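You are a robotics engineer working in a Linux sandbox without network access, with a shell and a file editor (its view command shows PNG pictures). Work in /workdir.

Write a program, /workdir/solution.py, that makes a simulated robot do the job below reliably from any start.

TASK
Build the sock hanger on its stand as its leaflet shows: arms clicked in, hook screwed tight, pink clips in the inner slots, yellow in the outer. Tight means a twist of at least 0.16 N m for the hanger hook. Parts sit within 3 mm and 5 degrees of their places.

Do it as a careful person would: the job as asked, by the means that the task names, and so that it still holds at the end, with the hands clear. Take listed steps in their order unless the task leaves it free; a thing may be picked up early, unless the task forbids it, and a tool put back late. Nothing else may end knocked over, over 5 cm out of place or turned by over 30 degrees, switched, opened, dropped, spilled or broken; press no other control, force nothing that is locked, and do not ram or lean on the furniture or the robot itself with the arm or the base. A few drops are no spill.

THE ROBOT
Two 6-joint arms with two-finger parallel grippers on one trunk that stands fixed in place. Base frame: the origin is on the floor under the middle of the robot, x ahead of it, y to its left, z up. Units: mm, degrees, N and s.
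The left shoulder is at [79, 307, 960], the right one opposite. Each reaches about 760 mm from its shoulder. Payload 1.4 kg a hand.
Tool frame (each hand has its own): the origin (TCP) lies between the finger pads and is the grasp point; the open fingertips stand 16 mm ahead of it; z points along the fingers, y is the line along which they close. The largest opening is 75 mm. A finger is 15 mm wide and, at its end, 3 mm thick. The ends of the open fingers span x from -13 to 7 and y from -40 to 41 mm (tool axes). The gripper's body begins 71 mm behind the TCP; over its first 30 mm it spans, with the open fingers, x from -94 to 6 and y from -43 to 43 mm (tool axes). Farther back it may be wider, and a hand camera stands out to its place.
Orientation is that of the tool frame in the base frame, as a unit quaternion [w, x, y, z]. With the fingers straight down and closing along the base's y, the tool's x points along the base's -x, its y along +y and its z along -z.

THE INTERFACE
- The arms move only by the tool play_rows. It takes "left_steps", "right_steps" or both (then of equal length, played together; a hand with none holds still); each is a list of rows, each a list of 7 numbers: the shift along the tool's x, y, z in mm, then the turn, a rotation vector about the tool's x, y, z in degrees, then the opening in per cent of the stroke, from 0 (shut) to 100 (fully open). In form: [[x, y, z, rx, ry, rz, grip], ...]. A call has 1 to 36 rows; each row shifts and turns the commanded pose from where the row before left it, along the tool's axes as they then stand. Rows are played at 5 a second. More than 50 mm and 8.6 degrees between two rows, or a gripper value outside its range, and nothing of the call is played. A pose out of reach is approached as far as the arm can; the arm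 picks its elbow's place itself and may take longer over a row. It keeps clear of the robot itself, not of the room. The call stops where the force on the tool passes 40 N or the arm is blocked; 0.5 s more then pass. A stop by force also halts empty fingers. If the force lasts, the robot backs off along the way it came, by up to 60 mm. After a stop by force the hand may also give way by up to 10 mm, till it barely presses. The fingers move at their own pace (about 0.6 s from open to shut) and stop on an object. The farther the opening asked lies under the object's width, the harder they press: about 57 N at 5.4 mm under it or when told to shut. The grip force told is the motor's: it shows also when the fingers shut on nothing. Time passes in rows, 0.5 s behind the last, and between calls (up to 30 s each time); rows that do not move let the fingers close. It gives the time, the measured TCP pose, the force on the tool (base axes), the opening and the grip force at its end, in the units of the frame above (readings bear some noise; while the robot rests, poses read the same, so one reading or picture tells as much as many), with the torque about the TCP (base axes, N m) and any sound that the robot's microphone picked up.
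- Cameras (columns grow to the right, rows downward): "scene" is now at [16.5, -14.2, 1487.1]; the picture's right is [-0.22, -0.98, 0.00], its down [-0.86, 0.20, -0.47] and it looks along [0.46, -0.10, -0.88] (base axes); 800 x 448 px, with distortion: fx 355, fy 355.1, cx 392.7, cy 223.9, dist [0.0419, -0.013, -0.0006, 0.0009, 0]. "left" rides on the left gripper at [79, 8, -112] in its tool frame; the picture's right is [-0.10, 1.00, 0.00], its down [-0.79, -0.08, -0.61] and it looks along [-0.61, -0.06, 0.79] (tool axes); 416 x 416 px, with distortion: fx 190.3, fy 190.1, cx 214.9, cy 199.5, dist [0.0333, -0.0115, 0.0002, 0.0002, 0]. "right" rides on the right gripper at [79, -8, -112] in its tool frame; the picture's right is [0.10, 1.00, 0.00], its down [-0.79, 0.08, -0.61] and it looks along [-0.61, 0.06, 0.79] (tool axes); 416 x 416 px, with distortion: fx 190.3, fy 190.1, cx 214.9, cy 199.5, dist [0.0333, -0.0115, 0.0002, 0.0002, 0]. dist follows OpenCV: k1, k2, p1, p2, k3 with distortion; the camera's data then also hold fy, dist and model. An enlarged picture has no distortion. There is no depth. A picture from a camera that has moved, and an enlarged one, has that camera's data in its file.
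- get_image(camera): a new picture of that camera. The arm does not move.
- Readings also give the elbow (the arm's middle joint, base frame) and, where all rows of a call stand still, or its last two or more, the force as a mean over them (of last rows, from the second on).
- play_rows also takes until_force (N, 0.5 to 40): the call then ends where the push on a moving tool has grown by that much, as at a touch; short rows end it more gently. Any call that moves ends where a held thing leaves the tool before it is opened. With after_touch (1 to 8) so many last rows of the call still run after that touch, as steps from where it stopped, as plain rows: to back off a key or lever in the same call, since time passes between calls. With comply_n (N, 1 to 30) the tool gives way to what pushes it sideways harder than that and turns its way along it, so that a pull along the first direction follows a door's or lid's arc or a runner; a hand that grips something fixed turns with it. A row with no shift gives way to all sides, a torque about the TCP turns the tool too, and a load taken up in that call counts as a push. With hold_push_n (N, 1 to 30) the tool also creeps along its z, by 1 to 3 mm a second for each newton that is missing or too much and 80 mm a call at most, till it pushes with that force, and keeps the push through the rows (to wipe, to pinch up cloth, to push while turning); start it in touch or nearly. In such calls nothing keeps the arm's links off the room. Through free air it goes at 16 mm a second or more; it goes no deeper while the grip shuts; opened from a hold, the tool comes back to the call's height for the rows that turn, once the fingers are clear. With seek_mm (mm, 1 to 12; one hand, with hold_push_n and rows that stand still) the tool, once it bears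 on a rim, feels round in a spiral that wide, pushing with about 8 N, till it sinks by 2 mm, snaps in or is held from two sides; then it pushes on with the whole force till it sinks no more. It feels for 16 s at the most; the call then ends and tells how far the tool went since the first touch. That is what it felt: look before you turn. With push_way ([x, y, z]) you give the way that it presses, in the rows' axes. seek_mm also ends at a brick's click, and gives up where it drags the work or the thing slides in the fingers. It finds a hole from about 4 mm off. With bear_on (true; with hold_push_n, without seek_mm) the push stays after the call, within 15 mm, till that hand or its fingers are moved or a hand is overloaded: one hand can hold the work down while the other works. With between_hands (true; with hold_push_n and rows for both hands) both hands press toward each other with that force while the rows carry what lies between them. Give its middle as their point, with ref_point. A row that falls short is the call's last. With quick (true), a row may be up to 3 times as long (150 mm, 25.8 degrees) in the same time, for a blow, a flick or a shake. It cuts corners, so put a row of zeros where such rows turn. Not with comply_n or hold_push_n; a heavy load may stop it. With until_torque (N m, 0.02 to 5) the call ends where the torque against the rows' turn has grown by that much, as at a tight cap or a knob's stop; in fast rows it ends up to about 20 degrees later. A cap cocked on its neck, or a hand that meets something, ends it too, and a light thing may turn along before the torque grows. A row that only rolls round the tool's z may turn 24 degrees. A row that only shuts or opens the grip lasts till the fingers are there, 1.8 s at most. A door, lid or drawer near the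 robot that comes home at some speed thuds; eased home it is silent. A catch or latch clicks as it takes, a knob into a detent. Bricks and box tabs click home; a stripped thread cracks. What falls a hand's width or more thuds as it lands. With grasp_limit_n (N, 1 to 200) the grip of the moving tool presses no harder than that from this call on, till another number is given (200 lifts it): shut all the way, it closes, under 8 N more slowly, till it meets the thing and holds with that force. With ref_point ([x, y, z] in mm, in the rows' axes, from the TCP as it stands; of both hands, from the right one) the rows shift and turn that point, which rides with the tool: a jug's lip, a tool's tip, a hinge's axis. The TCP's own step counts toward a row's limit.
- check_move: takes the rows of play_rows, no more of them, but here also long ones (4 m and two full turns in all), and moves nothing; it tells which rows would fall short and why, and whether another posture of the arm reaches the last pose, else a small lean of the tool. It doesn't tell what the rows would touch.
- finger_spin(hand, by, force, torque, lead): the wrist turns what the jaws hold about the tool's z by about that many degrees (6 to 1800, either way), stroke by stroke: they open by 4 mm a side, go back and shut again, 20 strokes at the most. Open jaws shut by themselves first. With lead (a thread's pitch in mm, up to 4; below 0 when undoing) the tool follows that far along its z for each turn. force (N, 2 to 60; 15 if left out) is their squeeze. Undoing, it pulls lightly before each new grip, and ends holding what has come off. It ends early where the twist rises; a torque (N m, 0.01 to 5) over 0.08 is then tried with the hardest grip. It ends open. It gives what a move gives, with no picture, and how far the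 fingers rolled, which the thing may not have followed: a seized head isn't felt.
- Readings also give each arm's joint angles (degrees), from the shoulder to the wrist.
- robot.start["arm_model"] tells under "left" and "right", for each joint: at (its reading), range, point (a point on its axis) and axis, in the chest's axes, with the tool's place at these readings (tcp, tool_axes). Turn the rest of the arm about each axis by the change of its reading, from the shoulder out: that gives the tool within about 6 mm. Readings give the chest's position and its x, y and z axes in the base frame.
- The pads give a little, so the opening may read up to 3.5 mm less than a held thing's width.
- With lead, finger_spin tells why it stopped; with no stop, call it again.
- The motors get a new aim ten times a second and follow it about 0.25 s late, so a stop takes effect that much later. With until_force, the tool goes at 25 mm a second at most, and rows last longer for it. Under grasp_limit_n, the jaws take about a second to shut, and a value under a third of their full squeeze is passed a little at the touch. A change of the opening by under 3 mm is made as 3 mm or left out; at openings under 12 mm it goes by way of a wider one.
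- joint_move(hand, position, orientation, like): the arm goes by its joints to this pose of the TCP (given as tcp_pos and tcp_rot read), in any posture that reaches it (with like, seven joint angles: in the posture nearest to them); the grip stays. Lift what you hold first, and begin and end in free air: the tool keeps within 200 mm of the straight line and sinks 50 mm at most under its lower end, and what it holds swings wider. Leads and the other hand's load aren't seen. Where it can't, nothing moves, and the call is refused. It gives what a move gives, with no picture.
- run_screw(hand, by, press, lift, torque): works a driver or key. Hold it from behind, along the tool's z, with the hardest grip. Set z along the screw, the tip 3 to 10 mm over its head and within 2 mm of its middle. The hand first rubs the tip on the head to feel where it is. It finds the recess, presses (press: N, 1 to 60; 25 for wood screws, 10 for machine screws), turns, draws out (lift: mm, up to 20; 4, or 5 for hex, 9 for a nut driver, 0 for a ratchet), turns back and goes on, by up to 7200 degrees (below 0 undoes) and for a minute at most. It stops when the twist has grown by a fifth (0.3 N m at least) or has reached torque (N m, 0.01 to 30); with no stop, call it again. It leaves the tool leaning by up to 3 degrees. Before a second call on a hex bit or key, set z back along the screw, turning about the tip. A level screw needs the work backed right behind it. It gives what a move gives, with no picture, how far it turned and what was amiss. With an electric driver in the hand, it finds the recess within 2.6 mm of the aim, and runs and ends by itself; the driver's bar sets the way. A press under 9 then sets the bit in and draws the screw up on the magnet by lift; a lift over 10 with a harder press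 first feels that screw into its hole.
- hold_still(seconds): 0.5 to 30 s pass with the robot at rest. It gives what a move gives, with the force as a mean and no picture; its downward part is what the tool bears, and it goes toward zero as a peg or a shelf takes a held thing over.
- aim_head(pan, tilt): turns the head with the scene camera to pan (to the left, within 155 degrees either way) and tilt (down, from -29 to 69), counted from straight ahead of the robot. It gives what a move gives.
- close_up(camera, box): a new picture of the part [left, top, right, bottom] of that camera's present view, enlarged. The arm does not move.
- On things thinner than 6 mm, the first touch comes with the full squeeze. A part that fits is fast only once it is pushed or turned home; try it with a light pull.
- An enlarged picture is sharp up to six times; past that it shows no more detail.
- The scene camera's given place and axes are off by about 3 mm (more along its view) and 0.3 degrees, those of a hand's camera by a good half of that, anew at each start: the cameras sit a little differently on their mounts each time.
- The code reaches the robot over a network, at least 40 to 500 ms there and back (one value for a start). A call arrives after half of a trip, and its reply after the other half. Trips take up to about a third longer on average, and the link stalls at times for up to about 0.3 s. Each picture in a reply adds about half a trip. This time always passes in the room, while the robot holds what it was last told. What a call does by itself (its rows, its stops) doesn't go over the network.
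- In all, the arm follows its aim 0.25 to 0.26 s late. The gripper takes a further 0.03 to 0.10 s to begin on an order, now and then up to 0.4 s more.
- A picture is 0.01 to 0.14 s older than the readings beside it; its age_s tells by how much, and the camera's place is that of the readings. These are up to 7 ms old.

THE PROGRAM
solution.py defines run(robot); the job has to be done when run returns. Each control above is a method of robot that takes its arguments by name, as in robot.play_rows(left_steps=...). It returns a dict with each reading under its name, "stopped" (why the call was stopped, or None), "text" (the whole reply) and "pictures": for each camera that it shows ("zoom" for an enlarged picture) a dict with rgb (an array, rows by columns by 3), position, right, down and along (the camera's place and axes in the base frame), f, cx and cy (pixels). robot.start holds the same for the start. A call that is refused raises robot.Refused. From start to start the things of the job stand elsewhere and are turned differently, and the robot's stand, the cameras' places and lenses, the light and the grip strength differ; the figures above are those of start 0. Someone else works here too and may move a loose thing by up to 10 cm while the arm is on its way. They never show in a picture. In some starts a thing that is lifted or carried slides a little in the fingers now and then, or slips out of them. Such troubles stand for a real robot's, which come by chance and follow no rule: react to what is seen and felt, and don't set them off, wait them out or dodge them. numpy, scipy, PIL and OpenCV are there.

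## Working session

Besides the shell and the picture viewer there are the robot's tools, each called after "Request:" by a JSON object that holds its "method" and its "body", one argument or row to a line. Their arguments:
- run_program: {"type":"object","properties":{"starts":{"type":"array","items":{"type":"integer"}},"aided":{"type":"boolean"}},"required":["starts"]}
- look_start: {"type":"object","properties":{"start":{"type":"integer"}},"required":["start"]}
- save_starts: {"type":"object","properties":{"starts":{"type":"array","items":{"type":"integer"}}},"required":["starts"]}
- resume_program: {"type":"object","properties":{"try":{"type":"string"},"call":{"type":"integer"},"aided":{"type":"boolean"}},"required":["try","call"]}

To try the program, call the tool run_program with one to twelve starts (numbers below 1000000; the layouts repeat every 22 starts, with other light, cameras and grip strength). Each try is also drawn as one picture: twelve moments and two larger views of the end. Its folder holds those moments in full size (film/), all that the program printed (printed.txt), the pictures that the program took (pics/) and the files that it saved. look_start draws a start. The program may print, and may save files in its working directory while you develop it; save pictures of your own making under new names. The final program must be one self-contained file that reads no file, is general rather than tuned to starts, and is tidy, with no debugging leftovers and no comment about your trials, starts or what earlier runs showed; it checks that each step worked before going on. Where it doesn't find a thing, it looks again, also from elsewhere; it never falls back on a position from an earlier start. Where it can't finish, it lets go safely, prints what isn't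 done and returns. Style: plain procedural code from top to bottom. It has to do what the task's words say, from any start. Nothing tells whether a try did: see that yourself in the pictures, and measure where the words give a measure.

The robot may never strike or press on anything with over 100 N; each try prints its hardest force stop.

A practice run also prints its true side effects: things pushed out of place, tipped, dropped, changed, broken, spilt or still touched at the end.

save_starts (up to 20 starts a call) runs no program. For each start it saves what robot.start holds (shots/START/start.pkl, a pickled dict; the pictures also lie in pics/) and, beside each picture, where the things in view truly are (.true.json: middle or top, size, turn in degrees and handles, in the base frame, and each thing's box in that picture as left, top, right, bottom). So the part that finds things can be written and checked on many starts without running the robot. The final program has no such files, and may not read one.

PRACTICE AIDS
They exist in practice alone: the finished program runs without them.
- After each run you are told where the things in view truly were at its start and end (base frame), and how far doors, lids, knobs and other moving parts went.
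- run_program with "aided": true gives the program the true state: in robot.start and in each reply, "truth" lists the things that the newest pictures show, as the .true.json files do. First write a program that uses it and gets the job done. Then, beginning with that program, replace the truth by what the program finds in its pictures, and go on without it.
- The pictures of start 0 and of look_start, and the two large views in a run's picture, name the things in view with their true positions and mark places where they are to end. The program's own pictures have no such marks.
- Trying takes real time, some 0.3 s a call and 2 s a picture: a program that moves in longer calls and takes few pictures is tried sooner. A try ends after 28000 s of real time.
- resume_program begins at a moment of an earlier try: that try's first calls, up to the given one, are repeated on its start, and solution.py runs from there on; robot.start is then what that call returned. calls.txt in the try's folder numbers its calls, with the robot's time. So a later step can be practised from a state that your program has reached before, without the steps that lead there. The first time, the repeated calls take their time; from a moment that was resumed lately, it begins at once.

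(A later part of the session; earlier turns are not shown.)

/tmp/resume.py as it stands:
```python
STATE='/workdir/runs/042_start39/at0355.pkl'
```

```bash
cd /workdir; cat src/80_build*
```

```text
# ---------------------------------------------------------------- putting parts in their places

def aim(frame):
    """The tool's pose that brings the held part to a frame."""
    tool = frame @ inv(now["holding"]["held"])
    if reserve(now["holding"]["hand"], tool) < -4:
        raise Trouble("the part sits so in the fingers that its place is out of reach")
    return tool


def downward(hand):
    return [float(v) for v in -where(hand)[2, :3]]


def see_hub(hand, cover=(), turns=(0,)):
    """Where the hand's camera sees the hub; its twist on the stand is noted."""
    for turns, reach, enough in ((turns, 5, 0.66), ((0, -4, 4, -8, 8, -13), 10, 0.55)):
        fit = sight(hand, built_shape(), [hanger() @ spin(turn) for turn in turns], reach, (3, 3, 2, 0.7, 0.7, 4), cover, HUB[0][::9, :3])
        if fit["share"] > enough:
            now["twist"] = between(now["hub"], fit["frame"])[5]
            return fit["frame"]
    raise Trouble("the hand's camera does not make out the hub")


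def set_down(hand, frame, slant, width):
    """Sets the held part down on the table."""
    def tool():
        pivot = frame @ inv(now["holding"]["held"]) @ pose((0, 0, 12))
        return over_table(aim(grounded(now["holding"]["kind"], pivot @ pose(turn=(0, -slant, 0)) @ inv(pivot) @ frame)), width, TABLE)

    travel(hand, raised(tool(), 30))
    in_hand()
    move(hand, raised(tool(), 8), pace=10)
    move(hand, raised(tool(), -0.5), pace=3)
    unload(hand)
    release(hand, width)


def press(hand, *pushes):
    """Presses down with one force after the other, and tells whether a click was heard."""
    for push in pushes:
        play(hand, [np.zeros(6)] * 8, hold_push_n=push, push_way=downward(hand))
        if "snap" in now["reply"]["text"] or "click" in now["reply"]["text"]:
            return True
    return False


def press_with_fingertips(arm):
    """Presses on the root of an arm that stands loose in its pocket."""
    ways = [(heading, tilt) for heading in range(0, 360, 15) for tilt in range(10, 55, 10)]
    pokes = np.array([arm["local"] @ tool_pose((25, 0, 9), heading, tilt) @ pose((-5.5, 0, -16)) for heading, tilt in ways])
    hand, i = easiest(raised(hanger() @ pokes, 2), 0, reliefs(), [np.sin(np.radians(heading)) ** 2 + (tilt / 40) ** 2 for heading, tilt in ways])
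    approach(hand, raised(hanger() @ pokes[i], 20), 0)
    tool = see_hub(hand) @ pokes[i]
    settle(hand, raised(tool, 9))
    heard = press(hand, 10, 26, 30)
    unload(hand)
    move(hand, raised(tool, 30), pace=12)
    return heard


def press_loose_arms():
    """An arm's "loose" counts the presses at which it was not heard to click."""
    for arm in now["built"].values():
        while 0 < arm.get("loose", 0) < 4:
            arm["loose"] += 1
            if press_with_fingertips(arm):
                arm["loose"] = 0


def into_pocket(hand, stop):
    """Lines an arm's peg up with its pocket, lowers it in and presses it home.

    The camera judges the peg's distance least well, so further tries aim a little outward or inward."""
    travel(hand, raised(aim(stop["frame"]), 30))
    for outward in (0, 2, -1.5, 3.5, 0.5, -2.5, 2, 5):
        in_hand()
        for height in (14.5, 12):
            seat = see_hub(hand, held_solids()) @ stop["local"]
            tool = aim(seat @ pose((outward, 0, 0)))
            settle(hand, raised(tool, height), 0.5)
        move(hand, raised(tool, 7), raised(tool, 0), pace=2.5)
        show(hand, "down", tool)  #dbg
        heard = press(hand, 10)
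        peg = apply(inv(seat) @ where(hand) @ now["holding"]["held"], (24, 0, 0))
        print("peg", outward, peg)  #dbg
        if heard or peg[2] < 3.3:
            break
        unload(hand)
        move(hand, raised(tool, 14), raised(tool, 28), pace=6)
    else:
        raise Trouble("an arm does not enter its pocket")
    heard = heard or press(hand, 26, 30)
    unload(hand)
    release(hand, 20)
    now["built"][stop["name"]] = dict(on_hanger(*stop["name"]), loose=int(not heard))
    press_loose_arms()


def see_slot(hand, stop, cover):
    """Where the hand's camera sees the hanger, judged by the arm that holds a slot."""
    k, radius = stop["name"][1], SLOT_RADIUS[stop["kind"]]
    frame = hanger() @ spin(60 * k)
    cover = cover + around(hand, frame @ pose((100, 0, 9)), now["built"]["arm", k], stop)
    for turns in ((0,), (0, -3, 3, -6, 6)):
        fit = sight(hand, ARM, [frame @ spin(turn) for turn in turns], 6, (3, 3, 2, 1, 1, 1.5), cover, column(oblong(45, 136, -12, 9), 0, 9))
        if fit["share"] > 0.6:
            now["twist"] += np.degrees(apply(inv(frame) @ fit["frame"], (radius, 0, 9))[1] / radius) * 0.8
            return fit["frame"] @ spin(-60 * k)
    raise Trouble("the hand's camera does not make out an arm's slot")


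def out_of_slot(hand, stop):
    """Draws a held clip on until it is clear of its arm, which may follow it as far as the hanger has play, and lifts it."""
    clear, seat, now["twist"] = way_out(stop, None) @ slot_way(stop), on_hanger(*stop["name"])["local"], 0
    try:
        for _ in range(5):
            short = clear - (where(hand) @ now["holding"]["held"] - see_slot(hand, stop, held_solids()) @ seat)[:3, 3] @ slot_way(stop)
            print("out", round(short, 1), round(now["twist"], 1))  #dbg
            if short < 1:
                break
            move(hand, pose(slot_way(stop) * (short + 1.5)) @ where(hand), pace=4)
    except Trouble:
        move(hand, pose(slot_way(stop) * 15) @ where(hand), pace=4)
    move(hand, raised(where(hand), 75), pace=12)


def slide_clip(hand, *poses, pace=3):
    if not move(hand, *poses, pace=pace):
        raise Trouble("a clip did not get into its slot: %s" % now["reply"]["stopped"])


def into_slot(hand, stop):
    """Slides a clip's stem into its slot from the side, lets its head down on the arm and checks its seat.

    The hanger turns away from the push until its play on the stand is used up."""
    def tool(hub, out, up):
        return pose(slot_way(stop) * out + UP * up) @ aim(hub @ stop["local"])

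    outs = way_out(stop, None) @ slot_way(stop) + np.array([7, 3.5, 0])
    clear = outs[(effort(hand, np.array([tool(hanger(), out, 6) for out in outs]), 20, reliefs(), 74) - outs / 2).argmin()]
    travel(hand, tool(hanger(), clear, 80))
    in_hand()
    hub = see_slot(hand, stop, held_solids())
    settle(hand, tool(hub, clear, 80), 1.2)
    try:
        slide_clip(hand, tool(hub, clear, 6), pace=12)
        in_hand()
        for out in (19, 14):
            hub = see_slot(hand, stop, held_solids())
            settle(hand, tool(hub, out, 6), 0.6)
        slide_clip(hand, tool(hub, 7, 6), tool(hub, 1, 6))
        hub = hub @ spin(max(0, PLAY - now["twist"]))
        now["twist"] = max(PLAY, now["twist"])
        for _ in range(3):
            inside = tool(hub, -1.5, 6)
            slide_clip(hand, inside)
            hub = see_slot(hand, stop, held_solids())
            short = (where(hand) - tool(hub, 0, 6))[:3, 3] @ slot_way(stop)
            print("short", round(short, 1), round(now["twist"], 1))  #dbg
            if short < 1:
                break
        slide_clip(hand, raised(inside, -5.8))
    except Trouble:
        if now["holding"]:
            move(hand, raised(where(hand), max(0, (tool(hub, 0, 6) - where(hand))[2, 3])), tool(hub, clear, 6), pace=5)
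        raise
    release(hand, 26, 25)
    now["things"].append(stop)
    now["twist"] = min(PLAY, now["twist"])
    hub = see_slot(hand, stop, placed(CLIP, frame_of(stop))[1])
    fit = sight(hand, CLIP, perches(hub @ stop["local"], stop), 8, (3, 3, 0.3, 3, 3, 2), around(hand, hub @ stop["local"], stop))
    miss = between(hub @ stop["local"], fit["frame"])
    print("seat", miss, round((hub @ stop["local"])[:3, :3] @ miss[:3] @ slot_way(stop), 1), round(fit["share"], 2), round(now["twist"], 1))  #dbg
    if fit["share"] < 0.5:
        raise Trouble("a clip is not seen in its slot")
    if size(miss[:2]) > 2.5 or size(miss[3:5]) > 7 or abs(miss[5]) > 4:
        stop["local"] = inv(hub) @ fit["frame"]
    elif "bound" not in stop:
        now["built"][stop["name"]] = now["things"].pop()


def heading_of(tool):
    return wrap(bearing(tool[:3, 1]) - 90)


def onto_stud(hand, stop):
    """Sets the hook on the stud and starts its thread under a light push."""
    travel(hand, raised(aim(stop["frame"]), 22))
    in_hand()
    for height in (10, 6):
        hub = see_hub(hand, held_solids())
        tool = aim(hub @ stop["local"])
        settle(hand, raised(tool, height), 0.5)
    move(hand, raised(tool, -1), pace=2)
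    swings = np.array([swung(tool, hub[:3, 3], angle) for angle in range(10, 130, 10)])
    wind(hand, 10 * np.append(np.isinf(effort(hand, swings, 64, reliefs())), True).argmax(), hold_push_n=4, push_way=downward(hand))
    unload(hand)
    yaw = bearing((inv(hanger()) @ where(hand) @ now["holding"]["held"])[:3, 0])
    now["built"][stop["name"]], now["tight"] = on_hanger("hook", 0, yaw), 0
    release(hand, 66, 20)


def collar_grip(height, heading, tilt):
    return tool_pose(now["hub"][:3, 3] + UP * (height + 10), heading, tilt) @ pose((0, 0, -12))


def screwing_grip():
    """The hand, the tilt and the range of headings that give the longest strokes at the stud."""
    headings, maps, best = np.arange(-150, 151, 5), reliefs(now["built"]["hook", 0]), (0,)
    for hand, tilt in itertools.product(HANDS, range(30, 55, 5)):
        free = effort(hand, np.array([collar_grip(10, heading, tilt) for heading in headings]), 66, maps, 8) < 1.8
        for run in np.split(np.arange(len(free)), np.flatnonzero(np.diff(free)) + 1):
            if free[run[0]]:
                best = max(best, (min(5 * len(run), 150) - tilt / 2, hand, tilt, headings[run[0]], headings[run[-1]]))
    if best[0] < 60:
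        raise Trouble("no hand has room to turn the hook")
    return best[1:]


def see_hook(hand, turned):
    """How the hook stands on the stud after it was turned so far: its bearing and its height over the hub."""
    hook = now["built"]["hook", 0]
    yaw, height = bearing(frame_of(hook)[:3, 0]) - turned, hook["local"][2, 3] - turned * 1.25 / 360
    hub = see_hub(hand, placed(HOOK, spin(yaw, now["hub"][:3, 3] + UP * height))[1], (0, -4, 4))
    guess = hub @ spin(yaw - bearing(hub[:3, 0]), UP * height)
    fit = sight(hand, HOOK, [guess @ spin(turn) for turn in (0, -12, 12, 168, 180, 192)], 2, (0.3, 0.3, 2, 0.3, 0.3, 8))
    if fit["share"] < 0.43:
        raise Trouble("the hook is not seen on the stud")
    yaw, height = bearing(fit["frame"][:3, 0]), height + np.clip(between(guess, fit["frame"])[2], -1.5, 1.5) * 0.6
    hook["local"] = spin(yaw - bearing(hanger()[:3, 0]), UP * height)
    return yaw, height


def screw_tight():
    """Turns the hook stroke by stroke. The hub gives on its stand like a spring, so its twist shows the torque."""
    hand, tilt, last, first = screwing_grip()
    print("screwing", hand, tilt, last, first)  #dbg
    heading = (first + last) / 2
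    approach(hand, raised(collar_grip(now["built"]["hook", 0]["local"][2, 3], heading, tilt), 25), 66)
    (yaw, height), twists = see_hook(hand, 0), []
    for stroke in range(60):
        start = min(range(first, last, -5), key=lambda a: max(45, abs(wrap(yaw - a, 180))))
        if not move(hand, *[collar_grip(height, a, tilt) for a in np.linspace(heading, start, int(abs(start - heading) / 6) + 2)]):
            now["shunned"].append((hand, where(hand)))
            raise Trouble("the hand met something at the hook")
        set_width(hand, 0)
        if not grips_part(hand, KIT["hook"]["thick"]):
            raise Trouble("the fingers do not get the hook's collar")
        heading = heading_of(where(hand))
        for _ in range(40):
            if heading < last + 4 or now["tight"] > 1:
                break
            step = 150 if height > 11.4 else 30 if height > 10.6 else 12 if now["twist"] > -7.5 else 6
            wind(hand, min(heading - last, step), until_torque=0.3)
            turned = wrap(heading - heading_of(where(hand)))
            heading, (yaw, height) = heading - turned, see_hook(hand, turned)
            twists.append(now["twist"])
            now["tight"] += now["twist"] < max(-11, min(-9.5, np.median(twists) - 3.8)) and height < 10.8
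            print("stroke", stroke, round(heading), round(yaw), round(height, 2), round(now["twist"], 1), now["reply"][hand + "_ft_torque"][2], now["reply"]["stopped"])  #dbg
        if now["tight"] > 1:
            wind(hand, now["twist"] - 1)
            release(hand, 66, 25)
            now["twist"] = 0
            return see_hook(hand, 0)
        set_width(hand, 66, 3)
    raise Trouble("the hook does not get tight")


def straighten():
    """Nudges the hanger, by one of its arms, back to the middle of its play on the stand."""
    now["nudges"] += 1
    straddles = np.array([spin(60 * k) @ pinch((100, 0, 8.3), 180, tilt) for k in range(6) for tilt in range(15, 45, 5)])
    hand, i = easiest(hanger() @ straddles, 32, reliefs())
    approach(hand, raised(hanger() @ straddles[i], 25), 32)
    for _ in range(4):
        hub = see_hub(hand, placed(HOOK, frame_of(now["built"]["hook", 0]))[1], (0, -2, 2))
        print("straighten", now["twist"])  #dbg
        move(hand, hub @ straddles[i], pace=8)
        if abs(now["twist"]) < 0.8:
            break
        move(hand, hub @ spin(-now["twist"] - PLAY * np.sign(now["twist"])) @ straddles[i], pace=4)
        now["twist"] = 0
    release(hand, 32, 30)


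# ---------------------------------------------------------------- making room for the hanger

SWEEP = np.array([rot((0, 0, 60 * k + turn)) @ (radius, 0, 0) for k in range(6) for turn in range(-17, 10, 2) for radius in (100, 120, 137)])
PUSHES = dict(block=(72, [((40 * s, y, 15), (-s, 0, 0)) for s in (1, -1) for y in range(-110, 111, 10)]
                     + [((x, 130 * s, 15), (0, -s, 0)) for s in (1, -1) for x in (-20, 0, 20)]),
              leaflet=(115, [((x, height * np.tan(np.pi / 6), height), (0, 1, 0)) for x in range(-160, 161, 20) for height in (35, 70)]))


def clearance(name, frame):
    """How far the block or the leaflet keeps from where arms and hanging clips will be."""
    x, y, _ = apply(inv(frame) @ now["hub"], SWEEP).T
    return (np.maximum(x * np.sign(x.mean()) - 40, abs(y) - 130) if name == "block" else 15 - y).min()


def pushed(frame, radius, spot, way):
    """Where a thing slides, whose weight rests about that radius out, when a fingertip pushes a spot of it a short way."""
    way = (way @ frame[:3, :3])[:2]
    shift = (radius ** 2 * way + spot * (spot @ way)) / (radius ** 2 + spot @ spot)
    return frame @ spin(np.degrees(spot[0] * shift[1] - spot[1] * shift[0]) / radius ** 2, (*shift, 0))


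def plan_push(name, home):
    """The push that clears the hanger and leaves the thing nearest to its home: hand, first pose and way."""
    frame, maps, pushes = now[name], reliefs(), []
    rim = prism(oblong(-41, 41, -131, 131), 0, 1, foot=False, sides=False)[::3, :3]
    radius, sides = PUSHES[name]
    for spot, way in sides:
        way, moved = frame[:3, :3] @ way, frame
        for distance in range(5, 100, 5):
            moved = pushed(moved, radius, np.array(spot[:2]), 5 * way)
            points, off, turn = apply(moved, rim), size(moved[:2, 3] - home[:2, 3]), abs(wrap(between(home, moved)[5], 180))
            fresh = (abs(apply(inv(frame), points)[:, :2]) - (45, 135)).max(1) > 0
            if turn > 25 or name == "block" and maps[0][cells(points[fresh])].max(initial=0) > TABLE:
                break
            if clearance(name, moved) > clearance(name, frame) + 2:
                pushes.append((max(0, 6 - clearance(name, moved)) * 2 + off / 2 + turn / 3, spot, way, distance, moved))
    tips = np.array([tool_pose((0, 0, 0), heading, tilt) @ pose((0, 0, -13)) for heading in range(-150, 151, 15) for tilt in range(0, 65, 10)])
    best = (np.inf,)
    for cost, spot, way, distance, moved in sorted(pushes, key=lambda push: push[0]):
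        if cost < best[0]:
            firsts = pose(apply(frame, spot) - 17 * way) @ tips
            for hand in HANDS:
                ends = pose(way * distance) @ firsts
                total = cost + 2 * effort(hand, firsts, 0, maps, 60)
                total[(reserve(hand, pose(12 * way) @ ends) < 5) | (room(hand, frame @ inv(moved) @ ends, 0, maps) < 2)] = np.inf
                best = min(best, (total.min(), hand, firsts[total.argmin()], way * (distance + 11)), key=lambda push: push[0])
    return best[1:]


def push_aside(name):
    """Pushes the block of clips or the leaflet aside, as little as will do, if it stands under the hanger."""
    home = now[name]
    for _ in range(5):
        print(name, round(clearance(name, now[name]), 1), between(home, now[name])[[0, 1, 5]])  #dbg
        push = plan_push(name, home) if clearance(name, now[name]) < 1 else ()
        if not push:
            break
        hand, first, way = push
        approach(hand, raised(first, 25), 0)
        if move(hand, first, pace=10):
            move(hand, pose(way) @ first, pace=5, until_force=22)
        show(hand, "pushed", pose(way) @ first)  #dbg
        move(hand, pose(-10 * unit(way)) @ where(hand), pose(-10 * unit(way) + 60 * UP) @ where(hand), pace=20)
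        survey()


# ---------------------------------------------------------------- the job

SETBACKS, MOVES = 15, 70


def bring(thing, hand, grip, stop, slant):
    """Takes a part to its place or to a stop on the way there. A grip that fails is shunned from then on."""
    now["moves"] += 1
    if now["moves"] > MOVES:
        raise Trouble("the parts do not reach their places")
    print(now["reply"]["clock"], thing["kind"], thing["site"], frame_of(thing)[:3, 3].round(), hand, "->", stop["site"], stop.get("name"), "via" * ("bound" in stop), round(stop.get("strain", 0) / 0.7) or "", round(heading_of(stop["frame"] @ grip)), round(180 - lean(stop["frame"] @ grip)), now.pop("log"))  #dbg
    now["shunned"].append((hand, frame_of(thing) @ grip))
    if not pick(thing, hand, grip, gape(thing), KIT[thing["kind"]]["thick"]):
        return
    now["shunned"][-1] = (hand, stop["frame"] @ grip)
    if stop["site"] == "table":
        set_down(hand, stop["frame"], slant, gape(stop))
        now["things"].append(stop)
        stop["frame"] = find(hand, stop, stop["frame"], 15)
    else:
        dict(pocket=into_pocket, stud=onto_stud, slot=into_slot)[stop["site"]](hand, stop)
    now["shunned"].pop()


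def drag(thing, hand, first, shift):
    """Draws a part over the table under the shut fingertips."""
    print(now["reply"]["clock"], "drag", thing["kind"], thing["frame"][:3, 3].round(), hand, apply(inv(thing["frame"]) @ first, (0, 0, 16)).round(), round(heading_of(first)), first[2, 1:3], shift)  #dbg
    now["shunned"].append((hand, first))
    approach(hand, pose(shift + 25 * UP) @ first, 0)
    if move(hand, pose(shift + 12 * UP) @ first, raised(first, 12), pace=10):
        try:
            tip = apply(first, (0, 0, 16))
            seen = apply(find(hand, thing, thing["frame"], 12) @ inv(thing["frame"]), tip)
            settle(hand, pose(seen - tip + 5 * UP) @ first, 1, 3)
            press(hand, 4)
            start = where(hand)
            steps = steps_along(reading_for(hand, start), [reading_for(hand, pose(shift) @ start)], 4, 8)
            play(hand, steps, hold_push_n=4, push_way=downward(hand))
        except Trouble as trouble:
            print("Setback:", trouble)
    move(hand, raised(where(hand), 10), pose(shift + 12 * UP) @ first, pose(shift + 40 * UP) @ first, pace=10)


def fetch_stranded():
    """Brings the parts that lie far off, shut in or the wrong way up to where they are handy."""
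    while now["moves"] < MOVES:
        moves = [(*fetch_move(thing), thing) for thing in stranded()]
        if not any(move_[0] < 45 for move_ in moves):
            drags = [(*drag_move(thing), thing) for thing in stranded()]
            if any(move_[0] < np.inf for move_ in drags):
                cost, hand, first, shift, thing = min(drags, key=lambda move_: move_[0])
                now["moves"] += 1
                drag(thing, hand, first, shift)
                survey()
                continue
        if not any(move_[0] < np.inf for move_ in moves):
            break
        cost, hand, grip, frame, thing = min(moves, key=lambda move_: move_[0])
        print(now["reply"]["clock"], "fetch", thing["kind"], thing["frame"][:3, 3].round(), round(lean(thing["frame"])), hand, round(cost, 1), "->", frame[:3, 3].round(), round(lean(frame)), apply(grip, (0, 0, 12)).round(), (thing["frame"] @ grip)[2, 1:3], (frame @ grip)[2, 1:3])  #dbg
        now["moves"] += 1
        now["shunned"].append((hand, thing["frame"] @ grip))
        if pick(thing, hand, grip, ODD_WIDE, ODD_THICK):
            set_down(hand, frame, 0, ODD_WIDE)
            now["shunned"].pop()
            survey()


def left_to_do():
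    missing = {kind: sum((kind, k) not in now["built"] for k in range(count)) for kind, count in COUNTS.items()}
    return ["%d %s part(s) not in place" % (n, kind) for kind, n in missing.items() if n] + ["hook not tight"] * int(now["tight"] < 2)


def next_step():
    """Does the first of the leaflet's steps that is still open."""
    press_loose_arms()
    push_aside("leaflet")
    push_aside("block")
    fetch_stranded()
    for kind in COUNTS:
        if open_goals(kind) or kind == "hook" and now["tight"] < 2:
            while open_goals(kind):
                move_ = choose(kind)
                if not move_:
                    return bring(*clearing_move(kind))
                bring(*move_)
            return screw_tight() if kind == "hook" else None
    straighten()


def build():
    """Goes from step to step. After each step or setback the hands are freed and the table is looked over anew."""
    setbacks = []
    while len(setbacks) < SETBACKS and setbacks.count(len(now["built"])) < 8:
        try:
            free_hands()
            survey()
            if not left_to_do() and (abs(now["twist"]) < 0.8 or now["nudges"] > 2):
                return
            next_step()
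        except Exception as trouble:
            print("Setback:", trouble)
            trace(trouble)  #dbg
            setbacks.append(len(now["built"]))


def attempt(step):
    """Tells whether a step went through."""
    try:
        step()
    except Exception as trouble:
        print("Setback:", trouble)
        trace(trouble)  #dbg
        return False
    return True


def run(robot):
    start = robot.start
    now.update(robot=robot, reply=start, lens=start["pictures"], width={h: 75 for h in HANDS}, sights={h: [] for h in HANDS},
               errors={h: USUAL_ERRORS for h in HANDS}, slack={h: np.zeros(6) for h in HANDS},
               mount={h: inv(read_pose(start, h)) @ camera_pose(start["pictures"][h]) for h in HANDS},
               twist=0.0, tight=0, moves=0, nudges=0, views=0, built={}, things=[], shunned=[], missed=[], holding=None)
    if any(attempt(get_ready) for _ in range(2)):
        build()
    finish()


def finish():
    undone = [] if any(attempt(free_hands) for _ in range(3)) else ["hands not clear"]
    undone += left_to_do() + ["an arm not heard to click in" for arm in now["built"].values() if arm.get("loose")]
    print("Not done: " + ", ".join(undone) if undone else "The sock hanger is built.")
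```

```bash
cd /workdir; cat tools/dr.py; cat tools/dev.py; cat exp/common.py; cat tools/one.sh tools/resume.sh; cat runs/043_start39/log.txt | tail -40; ls runs/043_start39
```

```text
exec(open('/workdir/tools/fe.py').read().split("if __name__")[0])
def tell2(t):
    t0=time.time();m=drag_move(t)
    print('   drag',*['NONE'] if m[0]==np.inf else (round(m[0],1),m[1],apply(inv(t['frame'])@m[2],(0,0,16)).round(),desc(m[2]),m[3].round()),round(time.time()-t0))
if __name__=='__main__':
  for a in sys.argv[1:]:
    r,c=a.split(':');now.clear();now.update(pickle.load(open(f'/workdir/runs/{r}/at{int(c):04d}.pkl','rb')));print(a)
    for t in stranded():tell(t);tell2(t)
import glob,json,pickle,sys,time,os
for _f in sorted(glob.glob('/workdir/src/*.py')): exec(compile(open(_f).read(),_f,'exec'))
from PIL import Image
sys.path.insert(0,'/workdir/tools')
from mont import mont
np.set_printoptions(precision=2,suppress=True,linewidth=170)
def loadpic(f):
    p=json.load(open(f.replace('.png','.json')))
    p['rgb']=cv2.imread(f)[:,:,::-1].copy()
    return p
def draw(p,m,X,cover=(),scale=2,im=None,col=(255,0,0)):
    if im is None:im=cv2.resize(p['rgb'],None,fx=scale,fy=scale,interpolation=cv2.INTER_CUBIC)
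    for u in in_sight(p,m,X,cover)[1]:
        cv2.circle(im,tuple(int(v) for v in((u+.5)*scale-.5)*16),12,col,-1,cv2.LINE_AA,4)
    return im
def sheet(ims,n,scale=1,name='/tmp/a.png'):
    mont([Image.fromarray(i) if isinstance(i,np.ndarray) else i for i in ims],n,name,scale)
import inspect
def defaults(fn):return {k:v.default for k,v in inspect.signature(fn).parameters.items() if v.default is not inspect._empty}
_ns=[];_mode=[None,0]
def edge(start,end,first,second,curved=False):
    start,end=np.array(start,float),np.array(end,float);n=max(1,round(size(end-start)/1.2))
    if _mode[0]=='rec':_ns.append(n)
    if _mode[0]=='play':n=_ns[_mode[1]];_mode[1]+=1
    return [[*(start+(end-start)*(i+.5)/n),*unit(end-start),*first,*second,curved] for i in range(n)]
def bundle(fn,par,free,obs,Xs,spans,sig=None,psig=3):
    """obs: (picture, group, args, cover, pre) ; view = pre@Xs[group]"""
    X0=list(Xs);par=dict(par);p0=dict(par);nf=len(free);D=np.zeros((len(Xs),6));sig=np.array(sig if sig is not None else [[10]*6]*len(Xs),float)
    for span in spans:
        cache={};A=[];b=[];w=[]
        for p,g,args,cover,pre in obs:
            if args not in cache:
                _ns.clear();_mode[0]='rec';m=fn(*args,**par);J=[]
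                for k in free:
                    _mode[:]=['play',0];J.append((fn(*args,**{**par,k:par[k]+.01})[0][:,:3]-m[0][:,:3]))
                _mode[0]=None;cache[args]=m,J
            m,J=cache[args];X=pre@nudged(X0[g],D[g])
            rows,spots,nn=in_sight(p,m,X,cover)
            if len(rows)<5:continue
            off,wt=nearest_edges(p,spots,nn,span);P=m[0][rows,:3]
            a=np.zeros((len(rows),nf+6*len(Xs)))
            for i,j in enumerate(J):a[:,i]=((pixels(p,apply(X,P+j[rows]))-spots)*nn).sum(1)/.01
            for i,d in enumerate(np.eye(6)*.01):a[:,nf+6*g+i]=((pixels(p,apply(pre@nudged(X0[g],D[g]+d),P))-spots)*nn).sum(1)/.01
            A.append(a);b.append(off);w.append(wt)
        A=np.vstack(A);b=np.concatenate(b);w=np.concatenate(w);K=1/np.r_[[psig]*nf,sig.ravel()]**2;cur=np.r_[[par[k]-p0[k] for k in free],D.ravel()];c=np.zeros(len(K))
        for k in range(10):
            t=.5*w/(1+((A@c-b)/(max(.5,span/4)*(3 if k<3 else 1)))**2)
            c=np.linalg.solve(A.T@(A*t[:,None])+np.diag(K),A.T@(t*b)-K*cur)
        for k,v in zip(free,c):par[k]+=v
        D+=c[nf:].reshape(-1,6)
    print({k:round(float(v),2) for k,v in par.items()},'share',np.mean((abs(A@c-b)<1)&(w>.15)).round(2))
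    return par,[nudged(X,d) for X,d in zip(X0,D)],D
def state(s,run=None):
    f=sorted(glob.glob(f'/workdir/runs/{run or "*"}_start{s}/state.pkl'))[0 if run is None else -1]
    now.clear();now.update(pickle.load(open(f,'rb')));return now['pano']
import pickle,os,time,traceback
np.set_printoptions(precision=2,suppress=True,linewidth=170)
_log=open('log.txt','w');_print=print
def print(*a):
    _print(*a,file=_log);_log.flush()
def trace(t):
    if not isinstance(t,Trouble):print(traceback.format_exc());_print('EXC',repr(t)[:80])
def extra(r):
    return [l for l in r['text'].split('\n') if l and not l.startswith(('left_','right_','clock','chest','head','left joints','right joints','stops so far'))]
def show(h,tag='',T=None):
    r=now['reply'];W=where(h)
    print(tag,h[0],'t',r['clock'],W[:3,3],'' if T is None else np.r_[W[:3,3]-T[:3,3],rotvec(W@inv(T))],'F',force(h),'op',opening(h),r['stopped'] or '',extra(r) or '')
_travel=travel
def travel(hand,target):
    _travel(hand,target);m=size((where(hand)-target)[:3,3])
    if m>5:print('   arrival',round(m,1))
def save(name):
    pickle.dump({k:v for k,v in now.items() if k!='robot'},open(name+'.pkl','wb'))
def load(robot,name):
    now['views']=1;now.update(pickle.load(open(name,'rb')));now.update(robot=Counted(robot),reply=robot.start);_calls[0]=int(name[-8:-4])
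def snap(cam,P,r,tag=''):
    C=eye_of(cam);pts=apply(inv(C),np.array(P,float)+np.vstack([np.eye(3),-np.eye(3)])*r)
    return close_up(cam,pts,2)
def draw(p,m,X,cover=(),scale=2,im=None,col=(255,0,0)):
    if im is None:im=cv2.resize(p['rgb'],None,fx=scale,fy=scale,interpolation=cv2.INTER_CUBIC)
    for u in in_sight(p,m,X,cover)[1]:
        cv2.circle(im,tuple(int(v) for v in((u+.5)*scale-.5)*16),12,col,-1,cv2.LINE_AA,4)
    return im
_sight=sight;_n=[0];_calls=[0]
class Counted:
    def __init__(s,r):s.r=r;s.start=r.start;s.Refused=r.Refused
    def __getattr__(s,k):
        f=getattr(s.r,k)
        def g(**a):
            _calls[0]+=1;return f(**a)
        return g
def sight(camera,shape,guesses,reach,give,cover=(),focus=None):
    import sys
    f=_sight(camera,shape,guesses,reach,give,cover,focus);_n[0]+=1
    if 'picture' in f:
        im=draw(f['picture'],shape,f['view'],f['cover'],1.5);cv2.putText(im,f"{_n[0]} {f['share']:.2f} {f['count']}",(5,30),0,1,(0,255,0),2)
        cv2.imwrite(f'fit{_n[0]:03d}.jpg',im[:,:,::-1],[1,80])
    print('   fit',_n[0],sys._getframe(1).f_code.co_name,camera[0],round(f['share'],2),f['count'],between(guesses[0],f['frame']))
    return f
_play=play
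def play(hand,steps,**o):
    import sys
    d=_play(hand,steps,**o);r=now['reply']
    if r['stopped'] or extra(r) or 'hold_push_n' in o or abs(force(hand)).max()>16:show(hand,'   play#%d %s %s'%(_calls[0],sys._getframe(2+('_play2' in globals())).f_code.co_name,o.get('hold_push_n','')))
    return d
_choose=choose
def choose(*a):
    save('at%04d'%_calls[0]);print('--- call',_calls[0],'real',round(time.time()-_t0))
    return _choose(*a)
_settle=settle
def settle(hand,target,*a):
    c=_calls[0];_settle(hand,target,*a);m=between(where(hand),target)
    if size(m[:3])>1.2:print('   settle',_calls[0]-c,m,round(reserve(hand,target)))
_survey=survey
def survey():
    _survey();print('survey',[(t['kind'],t['frame'][:3,3].round().tolist(),round(lean(t['frame']))) for t in now['things'] if t['site']=='table'],sum(t['site']=='hole' for t in now['things']),'built',len(now['built']),'twist',round(now['twist'],1))
_panorama=panorama
def panorama(camera):
    p=_panorama(camera);now['pano']={k:v for k,v in p.items() if k!='rgb'};cv2.imwrite('pano%04d.jpg'%_calls[0],p['rgb'][:,:,::-1],[1,95]);save('sv%04d'%_calls[0]);return p
_run=run;_t0=time.time()
def run(robot):
    try:
        (main if 'main' in globals() else lambda r:_run(Counted(r)))(robot)
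    except Exception:
        t=traceback.format_exc();print(t);_print(t[-130:])
    _print([l.replace('Setback: the','')[:44].strip() for l in open('log.txt') if l.startswith(('Setback','Not done','The sock'))]);_print('calls',_calls[0],'real',round(time.time()-_t0),'built',len(now.get('built',())))
#!/bin/bash
# one.sh RUN CALL [exp]: resume for one step of the leaflet
cd /workdir; printf "STATE='/workdir/runs/$1/at%04d.pkl'\n" $2 > /tmp/resume.py; tools/build.sh exp/common.py exp/one.py /tmp/resume.py "${@:3}"
#!/bin/bash
# resume.sh RUN CALL [exp]
cd /workdir; printf "def main(robot):\n    load(robot,'/workdir/runs/$1/at%04d.pkl');build();finish()\n" $2 > /tmp/resume.py; tools/build.sh exp/common.py /tmp/resume.py $3
block 2.8 [ 2.33 -0.09  0.93]
653.9 drag arm [469. -30. 745.] right [130.   1.   8.] 30 [ 0.   -0.67] [-138.56  -80.      0.  ]
   way 20 [865, 893, 901, 904, 902, 896, 884, 804] 3.0
   fit 1 find r 0.93 548 [-1.42  0.07 -0.11 -0.72  0.19  0.47]
   play#413 drag 4 r t 695.5 [ 480.14 -159.74  743.47]  F [-1.9 -0.6  7.2] op 0.0  
   play#415 fetch_stranded 4 r t 704.9 [ 356.46 -238.11  730.83]  F [5.  3.4 5. ] op 0.0  
   way 20 [764, 844, 903, 902, 902, 904, 984] 3.0
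   check ('arm', 0) 0.97 476 [ 0.58 -0.48  0.23 -0.28 -0.38  0.09]
   check ('arm', 2) 0.86 493 [-0.37  0.03  0.52 -0.31  0.39 -0.39]
   check ('arm', 4) 0.93 502 [ 0.58  0.53  0.21  0.61 -0.53 -0.28]
   check ('arm', 1) 1.0 434 [ 0.46 -0.42  0.49 -0.65 -0.5   0.27]
   check ('arm', 3) 0.94 514 [-0.06  0.57  0.28  0.54  0.47  0.16]
   leaflet 0.85 816 [-75.4    2.25  -4.07  -0.     0.    -0.82]
   lying scene block [486 174] 0.46 0.81 [ 533. -250.  721.] [0.   0.01 1.  ]
   lying scene arm [437 180] 0.27 0.0
   lying scene arm [417  39] 0.12 0.0
   lying scene hook [286 174] 0.33 0.8 [495. 191. 741.] [ 0.29 -0.94 -0.19]
   placed ('arm', 5) 0.16 465 0.0 [-1.9  -1.46 -1.71  0.42  0.75 -0.64]
   way 8 [1012, 928, 915, 919, 917, 908] 1.0
   lying right arm [148  85] 0.46 0.91 [469. -26. 745.] [-0.19  0.02  0.98]
survey [('hook', [495.0, 191.0, 741.0], 101), ('arm', [469.0, -26.0, 745.0], 11)] 12 built 5 twist 0.1
--- call 438 real 407
Setback: no way was found to bring the next arm part to its place
   way 6 [889, 916, 920, 918, 909, 989] 0.0
   check ('arm', 0) 0.97 476 [ 0.57 -0.47  0.23 -0.27 -0.39  0.09]
   check ('arm', 2) 0.87 493 [-0.36  0.04  0.52 -0.3   0.38 -0.4 ]
   check ('arm', 4) 0.93 502 [ 0.58  0.52  0.22  0.63 -0.5  -0.27]
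   check ('arm', 1) 0.99 434 [ 0.47 -0.45  0.47 -0.7  -0.42  0.21]
   check ('arm', 3) 0.95 513 [-0.05  0.57  0.28  0.53  0.47  0.15]
   leaflet 0.84 816 [-74.05   2.23  -4.06  -0.     0.    -0.82]
   lying scene block [486 174] 0.46 0.8 [ 533. -250.  722.] [-0. -0.  1.]
   lying scene arm [437 180] 0.27 0.0
   lying scene arm [417  39] 0.13 0.0
   lying scene hook [286 174] 0.32 0.79 [495. 191. 741.] [ 0.29 -0.94 -0.19]
   placed ('arm', 5) 0.16 465 0.0 [-1.75 -1.34 -1.58  0.35  0.71 -1.1 ]
   way 8 [1009, 928, 915, 919, 917, 908] 1.0
   lying right arm [148  84] 0.45 0.9 [469. -27. 745.] [-0.19  0.02  0.98]
survey [('hook', [495.0, 191.0, 741.0], 101), ('arm', [469.0, -27.0, 745.0], 11)] 12 built 5 twist 0.1
   way 6 [893, 920, 924, 921, 913, 993] 0.0
Not done: 1 arm part(s) not in place, 1 hook part(s) not in place, 6 pink part(s) not in place, 6 yellow part(s) not in place, hook not tight
at0438.pkl
calls.txt
film
film.png
fit001.jpg
log.txt
pano0368.jpg
pano0379.jpg
pano0395.jpg
pano0406.jpg
pano0427.jpg
pano0438.jpg
pano0451.jpg
pano0462.jpg
pics
printed.txt
solution.py
sv0368.pkl
sv0379.pkl
sv0395.pkl
sv0406.pkl
sv0427.pkl
sv0438.pkl
sv0451.pkl
sv0462.pkl
```

```bash
cd /workdir; cat tools/fe.py; cat runs/043_start39/printed.txt | head -40; tail -60 runs/043_start39/calls.txt | cut -c1-200 | head -5; grep -n -E "^ *(40[6-9]|41[0-9]) " runs/043_start39/calls.txt | cut -c1-260
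```

```text
exec(open('/workdir/tools/dev.py').read())
def desc(T):return '%.0f/%.0f/%.0f'%(heading_of(T),np.degrees(np.arctan2(-T[2,0],-T[2,2])),np.degrees(np.arcsin(T[2,1])))
def tell(t):
    t0=time.time();m=fetch_move(t)
    print(t['kind'],t['frame'][:3,3].round(),round(lean(t['frame'])),'usual',efforts(t,reliefs(t),True).min().round(1),*['NONE'] if m[0]==np.inf else (round(m[0],1),m[1],apply(m[2],(0,0,12)).round(),desc(t['frame']@m[2]),'->',m[3][:3,3].round(),m[3][2,:3],desc(m[3]@squared(t["kind"],m[2]))),round(time.time()-t0))
if __name__=='__main__':
  for a in sys.argv[1:]:
    f=a if a.endswith('pkl') else sorted(glob.glob(f'/workdir/runs/{a}/at*.pkl'))[-1]
    now.clear();now.update(pickle.load(open(f,'rb')));print(f[-26:])
    for t in stranded():tell(t)
['Setback: no way was found to bring the next', 'Not done: 1 arm part(s) not in place, 1 hook']
calls 465 real 467 built 5
406 655.4 s close_up
407 679.1 s play_rows
408 686.4 s play_rows
409 691.0 s play_rows
410 691.1 s close_up
406:406 655.4 s close_up
407:407 679.1 s play_rows
408:408 686.4 s play_rows
409:409 691.0 s play_rows
410:410 691.1 s close_up
411:411 692.3 s play_rows
412:412 693.3 s play_rows
413:413 695.5 s play_rows
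414:414 703.3 s play_rows
415:415 704.9 s play_rows
416:416 707.4 s play_rows
417:417 713.7 s play_rows
418:418 713.8 s get_image
419:419 713.9 s close_up
```

View /workdir/runs/043_start39/film.png

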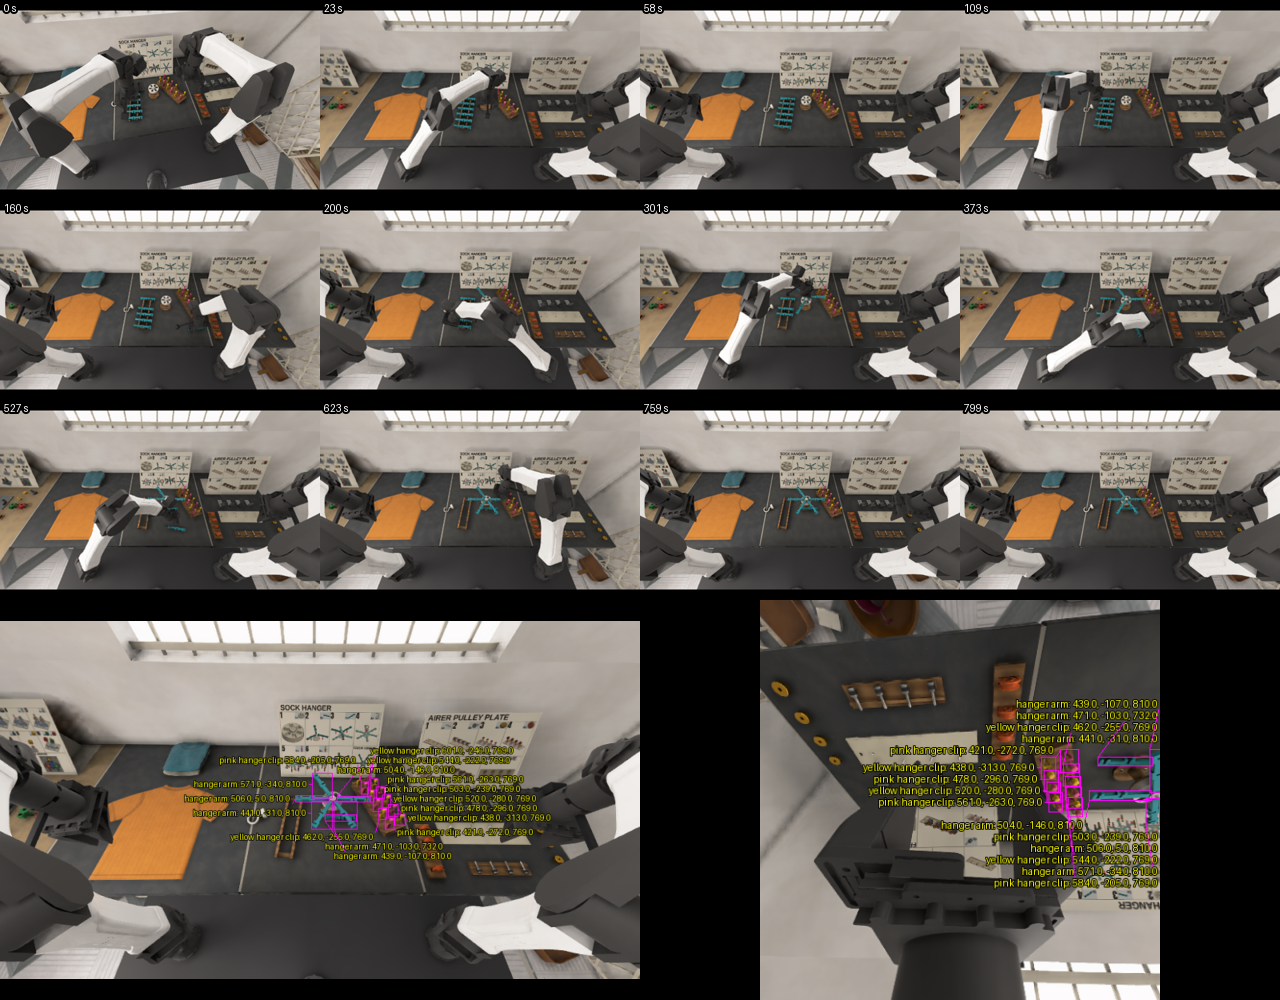

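```bash
cd /workdir; ls runs/042_start39/at*; ls runs/042_start42/at*; grep -v -E "^   (fit|check|lying|leaflet|placed|way)" runs/042_start39/log.txt | cut -c1-220 | head -70
```

```text
runs/042_start39/at0066.pkl
runs/042_start39/at0083.pkl
runs/042_start39/at0117.pkl
runs/042_start39/at0148.pkl
runs/042_start39/at0172.pkl
runs/042_start39/at0205.pkl
runs/042_start39/at0224.pkl
runs/042_start39/at0257.pkl
runs/042_start39/at0275.pkl
runs/042_start39/at0303.pkl
runs/042_start39/at0324.pkl
runs/042_start39/at0355.pkl
runs/042_start39/at0379.pkl
runs/042_start39/at0403.pkl
runs/042_start39/at0473.pkl
runs/042_start39/at0497.pkl
runs/042_start39/at0521.pkl
runs/042_start39/at0545.pkl
runs/042_start39/at0569.pkl
runs/042_start39/at0593.pkl
runs/042_start42/at0068.pkl
runs/042_start42/at0089.pkl
runs/042_start42/at0118.pkl
runs/042_start42/at0144.pkl
runs/042_start42/at0211.pkl
runs/042_start42/at0246.pkl
runs/042_start42/at0262.pkl
runs/042_start42/at0290.pkl
runs/042_start42/at0322.pkl
runs/042_start42/at0341.pkl
runs/042_start42/at0374.pkl
runs/042_start42/at0387.pkl
runs/042_start42/at0397.pkl
runs/042_start42/at0431.pkl
runs/042_start42/at0465.pkl
runs/042_start42/at0499.pkl
runs/042_start42/at0532.pkl
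runs/042_start42/at0565.pkl
runs/042_start42/at0575.pkl
runs/042_start42/at0585.pkl
runs/042_start42/at0595.pkl
runs/042_start42/at0605.pkl
survey [('arm', [335.0, 179.0, 738.0], 1), ('arm', [575.0, 152.0, 738.0], 0), ('arm', [383.0, 173.0, 738.0], 1), ('arm', [431.0, 168.0, 738.0], 1), ('arm', [479.0, 163.0, 737.0], 1), ('arm', [527.0, 157.0, 737.0], 1), ('
leaflet 72.5 [0. 0. 0.]
block -40.8 [0. 0. 0.]
pushed r t 81.1 [ 514.34 -202.51  742.76] [-2.04  5.25 -0.99  0.81  0.15  0.55] F [-3.   1.   3.2] op 0.0  
survey [('arm', [335.0, 179.0, 738.0], 1), ('arm', [575.0, 152.0, 738.0], 0), ('arm', [383.0, 173.0, 738.0], 1), ('arm', [431.0, 168.0, 738.0], 1), ('arm', [479.0, 163.0, 737.0], 1), ('arm', [527.0, 157.0, 737.0], 0), ('
block 1.9 [-40.68   3.17 171.08]
--- call 66 real 112
89.8 arm table [527. 157. 737.] left -> table None via  -80 29 [10.1, 7.1, 0.0, 0.0, 0.0, 6.1]
--- call 83 real 137
132.6 arm table [ 307. -206.  733.] right -> pocket ('arm', 0)   30 20 [3.3, 3.5, 0.0, 0.0, 0.0, 3.5]
   settle 5 [-0.08  1.17  0.33 -0.16 -0.03  0.11] 26
down r t 184.9 [527.11 -56.97 831.08] [-0.22  1.38  0.92  0.16 -0.15  0.04] F [4.8 3.5 4.8] op 10.6  
   play#113 into_pocket 10 r t 187.2 [527.53 -57.27 829.09]  F [ 2.6  1.4 12.2] op 10.6  
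peg 0 [24.79  0.87 -1.07]
   play#114 into_pocket 26 r t 189.4 [526.75 -57.39 824.8 ]  F [-5.3 -3.  24.7] op 10.6  ['heard: snap']
--- call 117 real 175
193.8 arm table [335. 179. 738.] right -> pocket ('arm', 2)   -30 25 [0.0, 0.0]
down r t 229.2 [481.22 -53.28 828.67] [ 0.6  -0.11  0.94  0.08 -0.16 -0.23] F [-7.6 -5.3  2.7] op 10.6  
   play#144 into_pocket 10 r t 231.4 [481.03 -53.88 826.98]  F [-3.5 -1.9 13. ] op 10.6  
peg 0 [23.18  0.4  -0.71]
   play#145 into_pocket 26 r t 233.6 [480.65 -54.96 822.98]  F [-4.  -0.6 26.7] op 10.6  ['heard: snap']
--- call 148 real 208
238.0 arm table [383. 173. 738.] right -> pocket ('arm', 4)   90 20 [4.2]
   settle 3 [-2.25 -1.91 -2.19  0.07 -0.12  0.12] 21
Setback: a part slipped out of the right hand
survey [('arm', [575.0, 152.0, 738.0], 0), ('arm', [380.0, 177.0, 738.0], 1), ('arm', [431.0, 168.0, 738.0], 1), ('arm', [479.0, 163.0, 737.0], 1), ('hook', [495.0, 191.0, 741.0], 101)] 12 built 2 twist -0.0
leaflet 72.8 [0. 0. 0.]
block 1.9 [0. 0. 0.]
--- call 172 real 240
267.4 arm table [380. 177. 738.] left -> pocket ('arm', 4)   -90 50 [6.3]
   settle 5 [-0.86  0.38 -0.79  0.14  0.03  0.08] 30
   settle 5 [ 2.23 -0.99  1.04  0.08  0.09 -0.17] 31
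down l t 314.2 [508.02 -86.   827.83] [ 1.27  0.04 -0.42 -0.09  0.03  0.03] F [-6.4  3.4  2.8] op 10.6  
   play#200 into_pocket 10 l t 316.4 [506.57 -88.21 825.14]  F [-2.5  4.4 11.5] op 10.6  
peg 0 [26.51 -0.41 -2.95]
   play#201 into_pocket 26 l t 318.6 [505.45 -88.74 819.93]  F [-5.2 14.1 25.7] op 10.6  ['heard: snap']
--- call 205 real 273
324.6 arm table [479. 163. 737.] left -> table None via  -160 6 [8.5, 8.0, 6.1]
   settle 3 [-0.7   0.2  -1.21  0.01  0.1   0.12] 39
--- call 224 real 294
353.5 arm table [ 391. -111.  732.] left -> pocket ('arm', 1)   -90 40 [1.1, 1.0, 6.1]
   settle 5 [ 0.77 -1.48  0.91  0.01  0.22 -0.16] 29
down l t 401.2 [507.52 -34.86 829.96] [-0.25 -2.01  1.02 -0.48  0.01 -0.35] F [-8.   4.2  1.4] op 10.6  
   play#251 into_pocket 10 l t 403.4 [507.14 -35.74 827.52]  F [ 3.2  1.1 13.1] op 10.6  
peg 0 [20.71  0.77 -1.15]
   play#252 into_pocket 26 l t 405.6 [505.9  -36.   822.85]  F [-3.3  9.9 25.6] op 10.6  ['heard: snap']
--- call 257 real 332
412.9 arm table [431. 168. 738.] left -> table None via  -100 19 [8.0, 6.1]
--- call 275 real 350
440.4 arm table [334. -67. 733.] right -> pocket ('arm', 3)   30 25 [1.0, 6.1]
Setback: a part slipped out of the right hand
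survey [('arm', [475.0, -30.0, 734.0], 6), ('arm', [576.0, 152.0, 737.0], 0), ('hook', [495.0, 191.0, 741.0], 101)] 12 built 4 twist -0.2
leaflet 72.8 [0. 0. 0.]
block 2.1 [0. 0. 0.]
--- call 303 real 394
481.7 arm table [576. 152. 737.] left -> table None via  -100 34 [10.3, 8.1]
--- call 324 real 421
527.2 arm table [332. -66. 733.] right -> pocket ('arm', 3)   30 45 [1.2, 6.1]
down r t 569.8 [477.33 -87.09 828.69] [ 1.   -0.56 -0.    0.05 -0.52 -0.18] F [-3.6 -1.6  4. ] op 10.6  
   play#351 into_pocket 10 r t 572.1 [478.15 -87.09 826.6 ]  F [-7.1 -4.8 14.8] op 10.6  
peg 0 [22.46  1.53 -1.93]
   play#352 into_pocket 26 r t 574.3 [476.82 -87.09 821.6 ]  F [-18.8  -9.8  26.6] op 10.6  ['heard: snap']
--- call 355 real 459
Setback: no way was found to bring the next arm part to its place
survey [('hook', [495.0, 191.0, 741.0], 101), ('arm', [468.0, -28.0, 745.0], 11)] 12 built 5 twist 0.1
leaflet 72.8 [0. 0. 0.]
block 1.6 [0. 0. 0.]
--- call 379 real 541
Setback: no way was found to bring the next arm part to its place
survey [('hook', [495.0, 191.0, 741.0], 101), ('arm', [469.0, -30.0, 746.0], 11)] 12 built 5 twist 0.1
```

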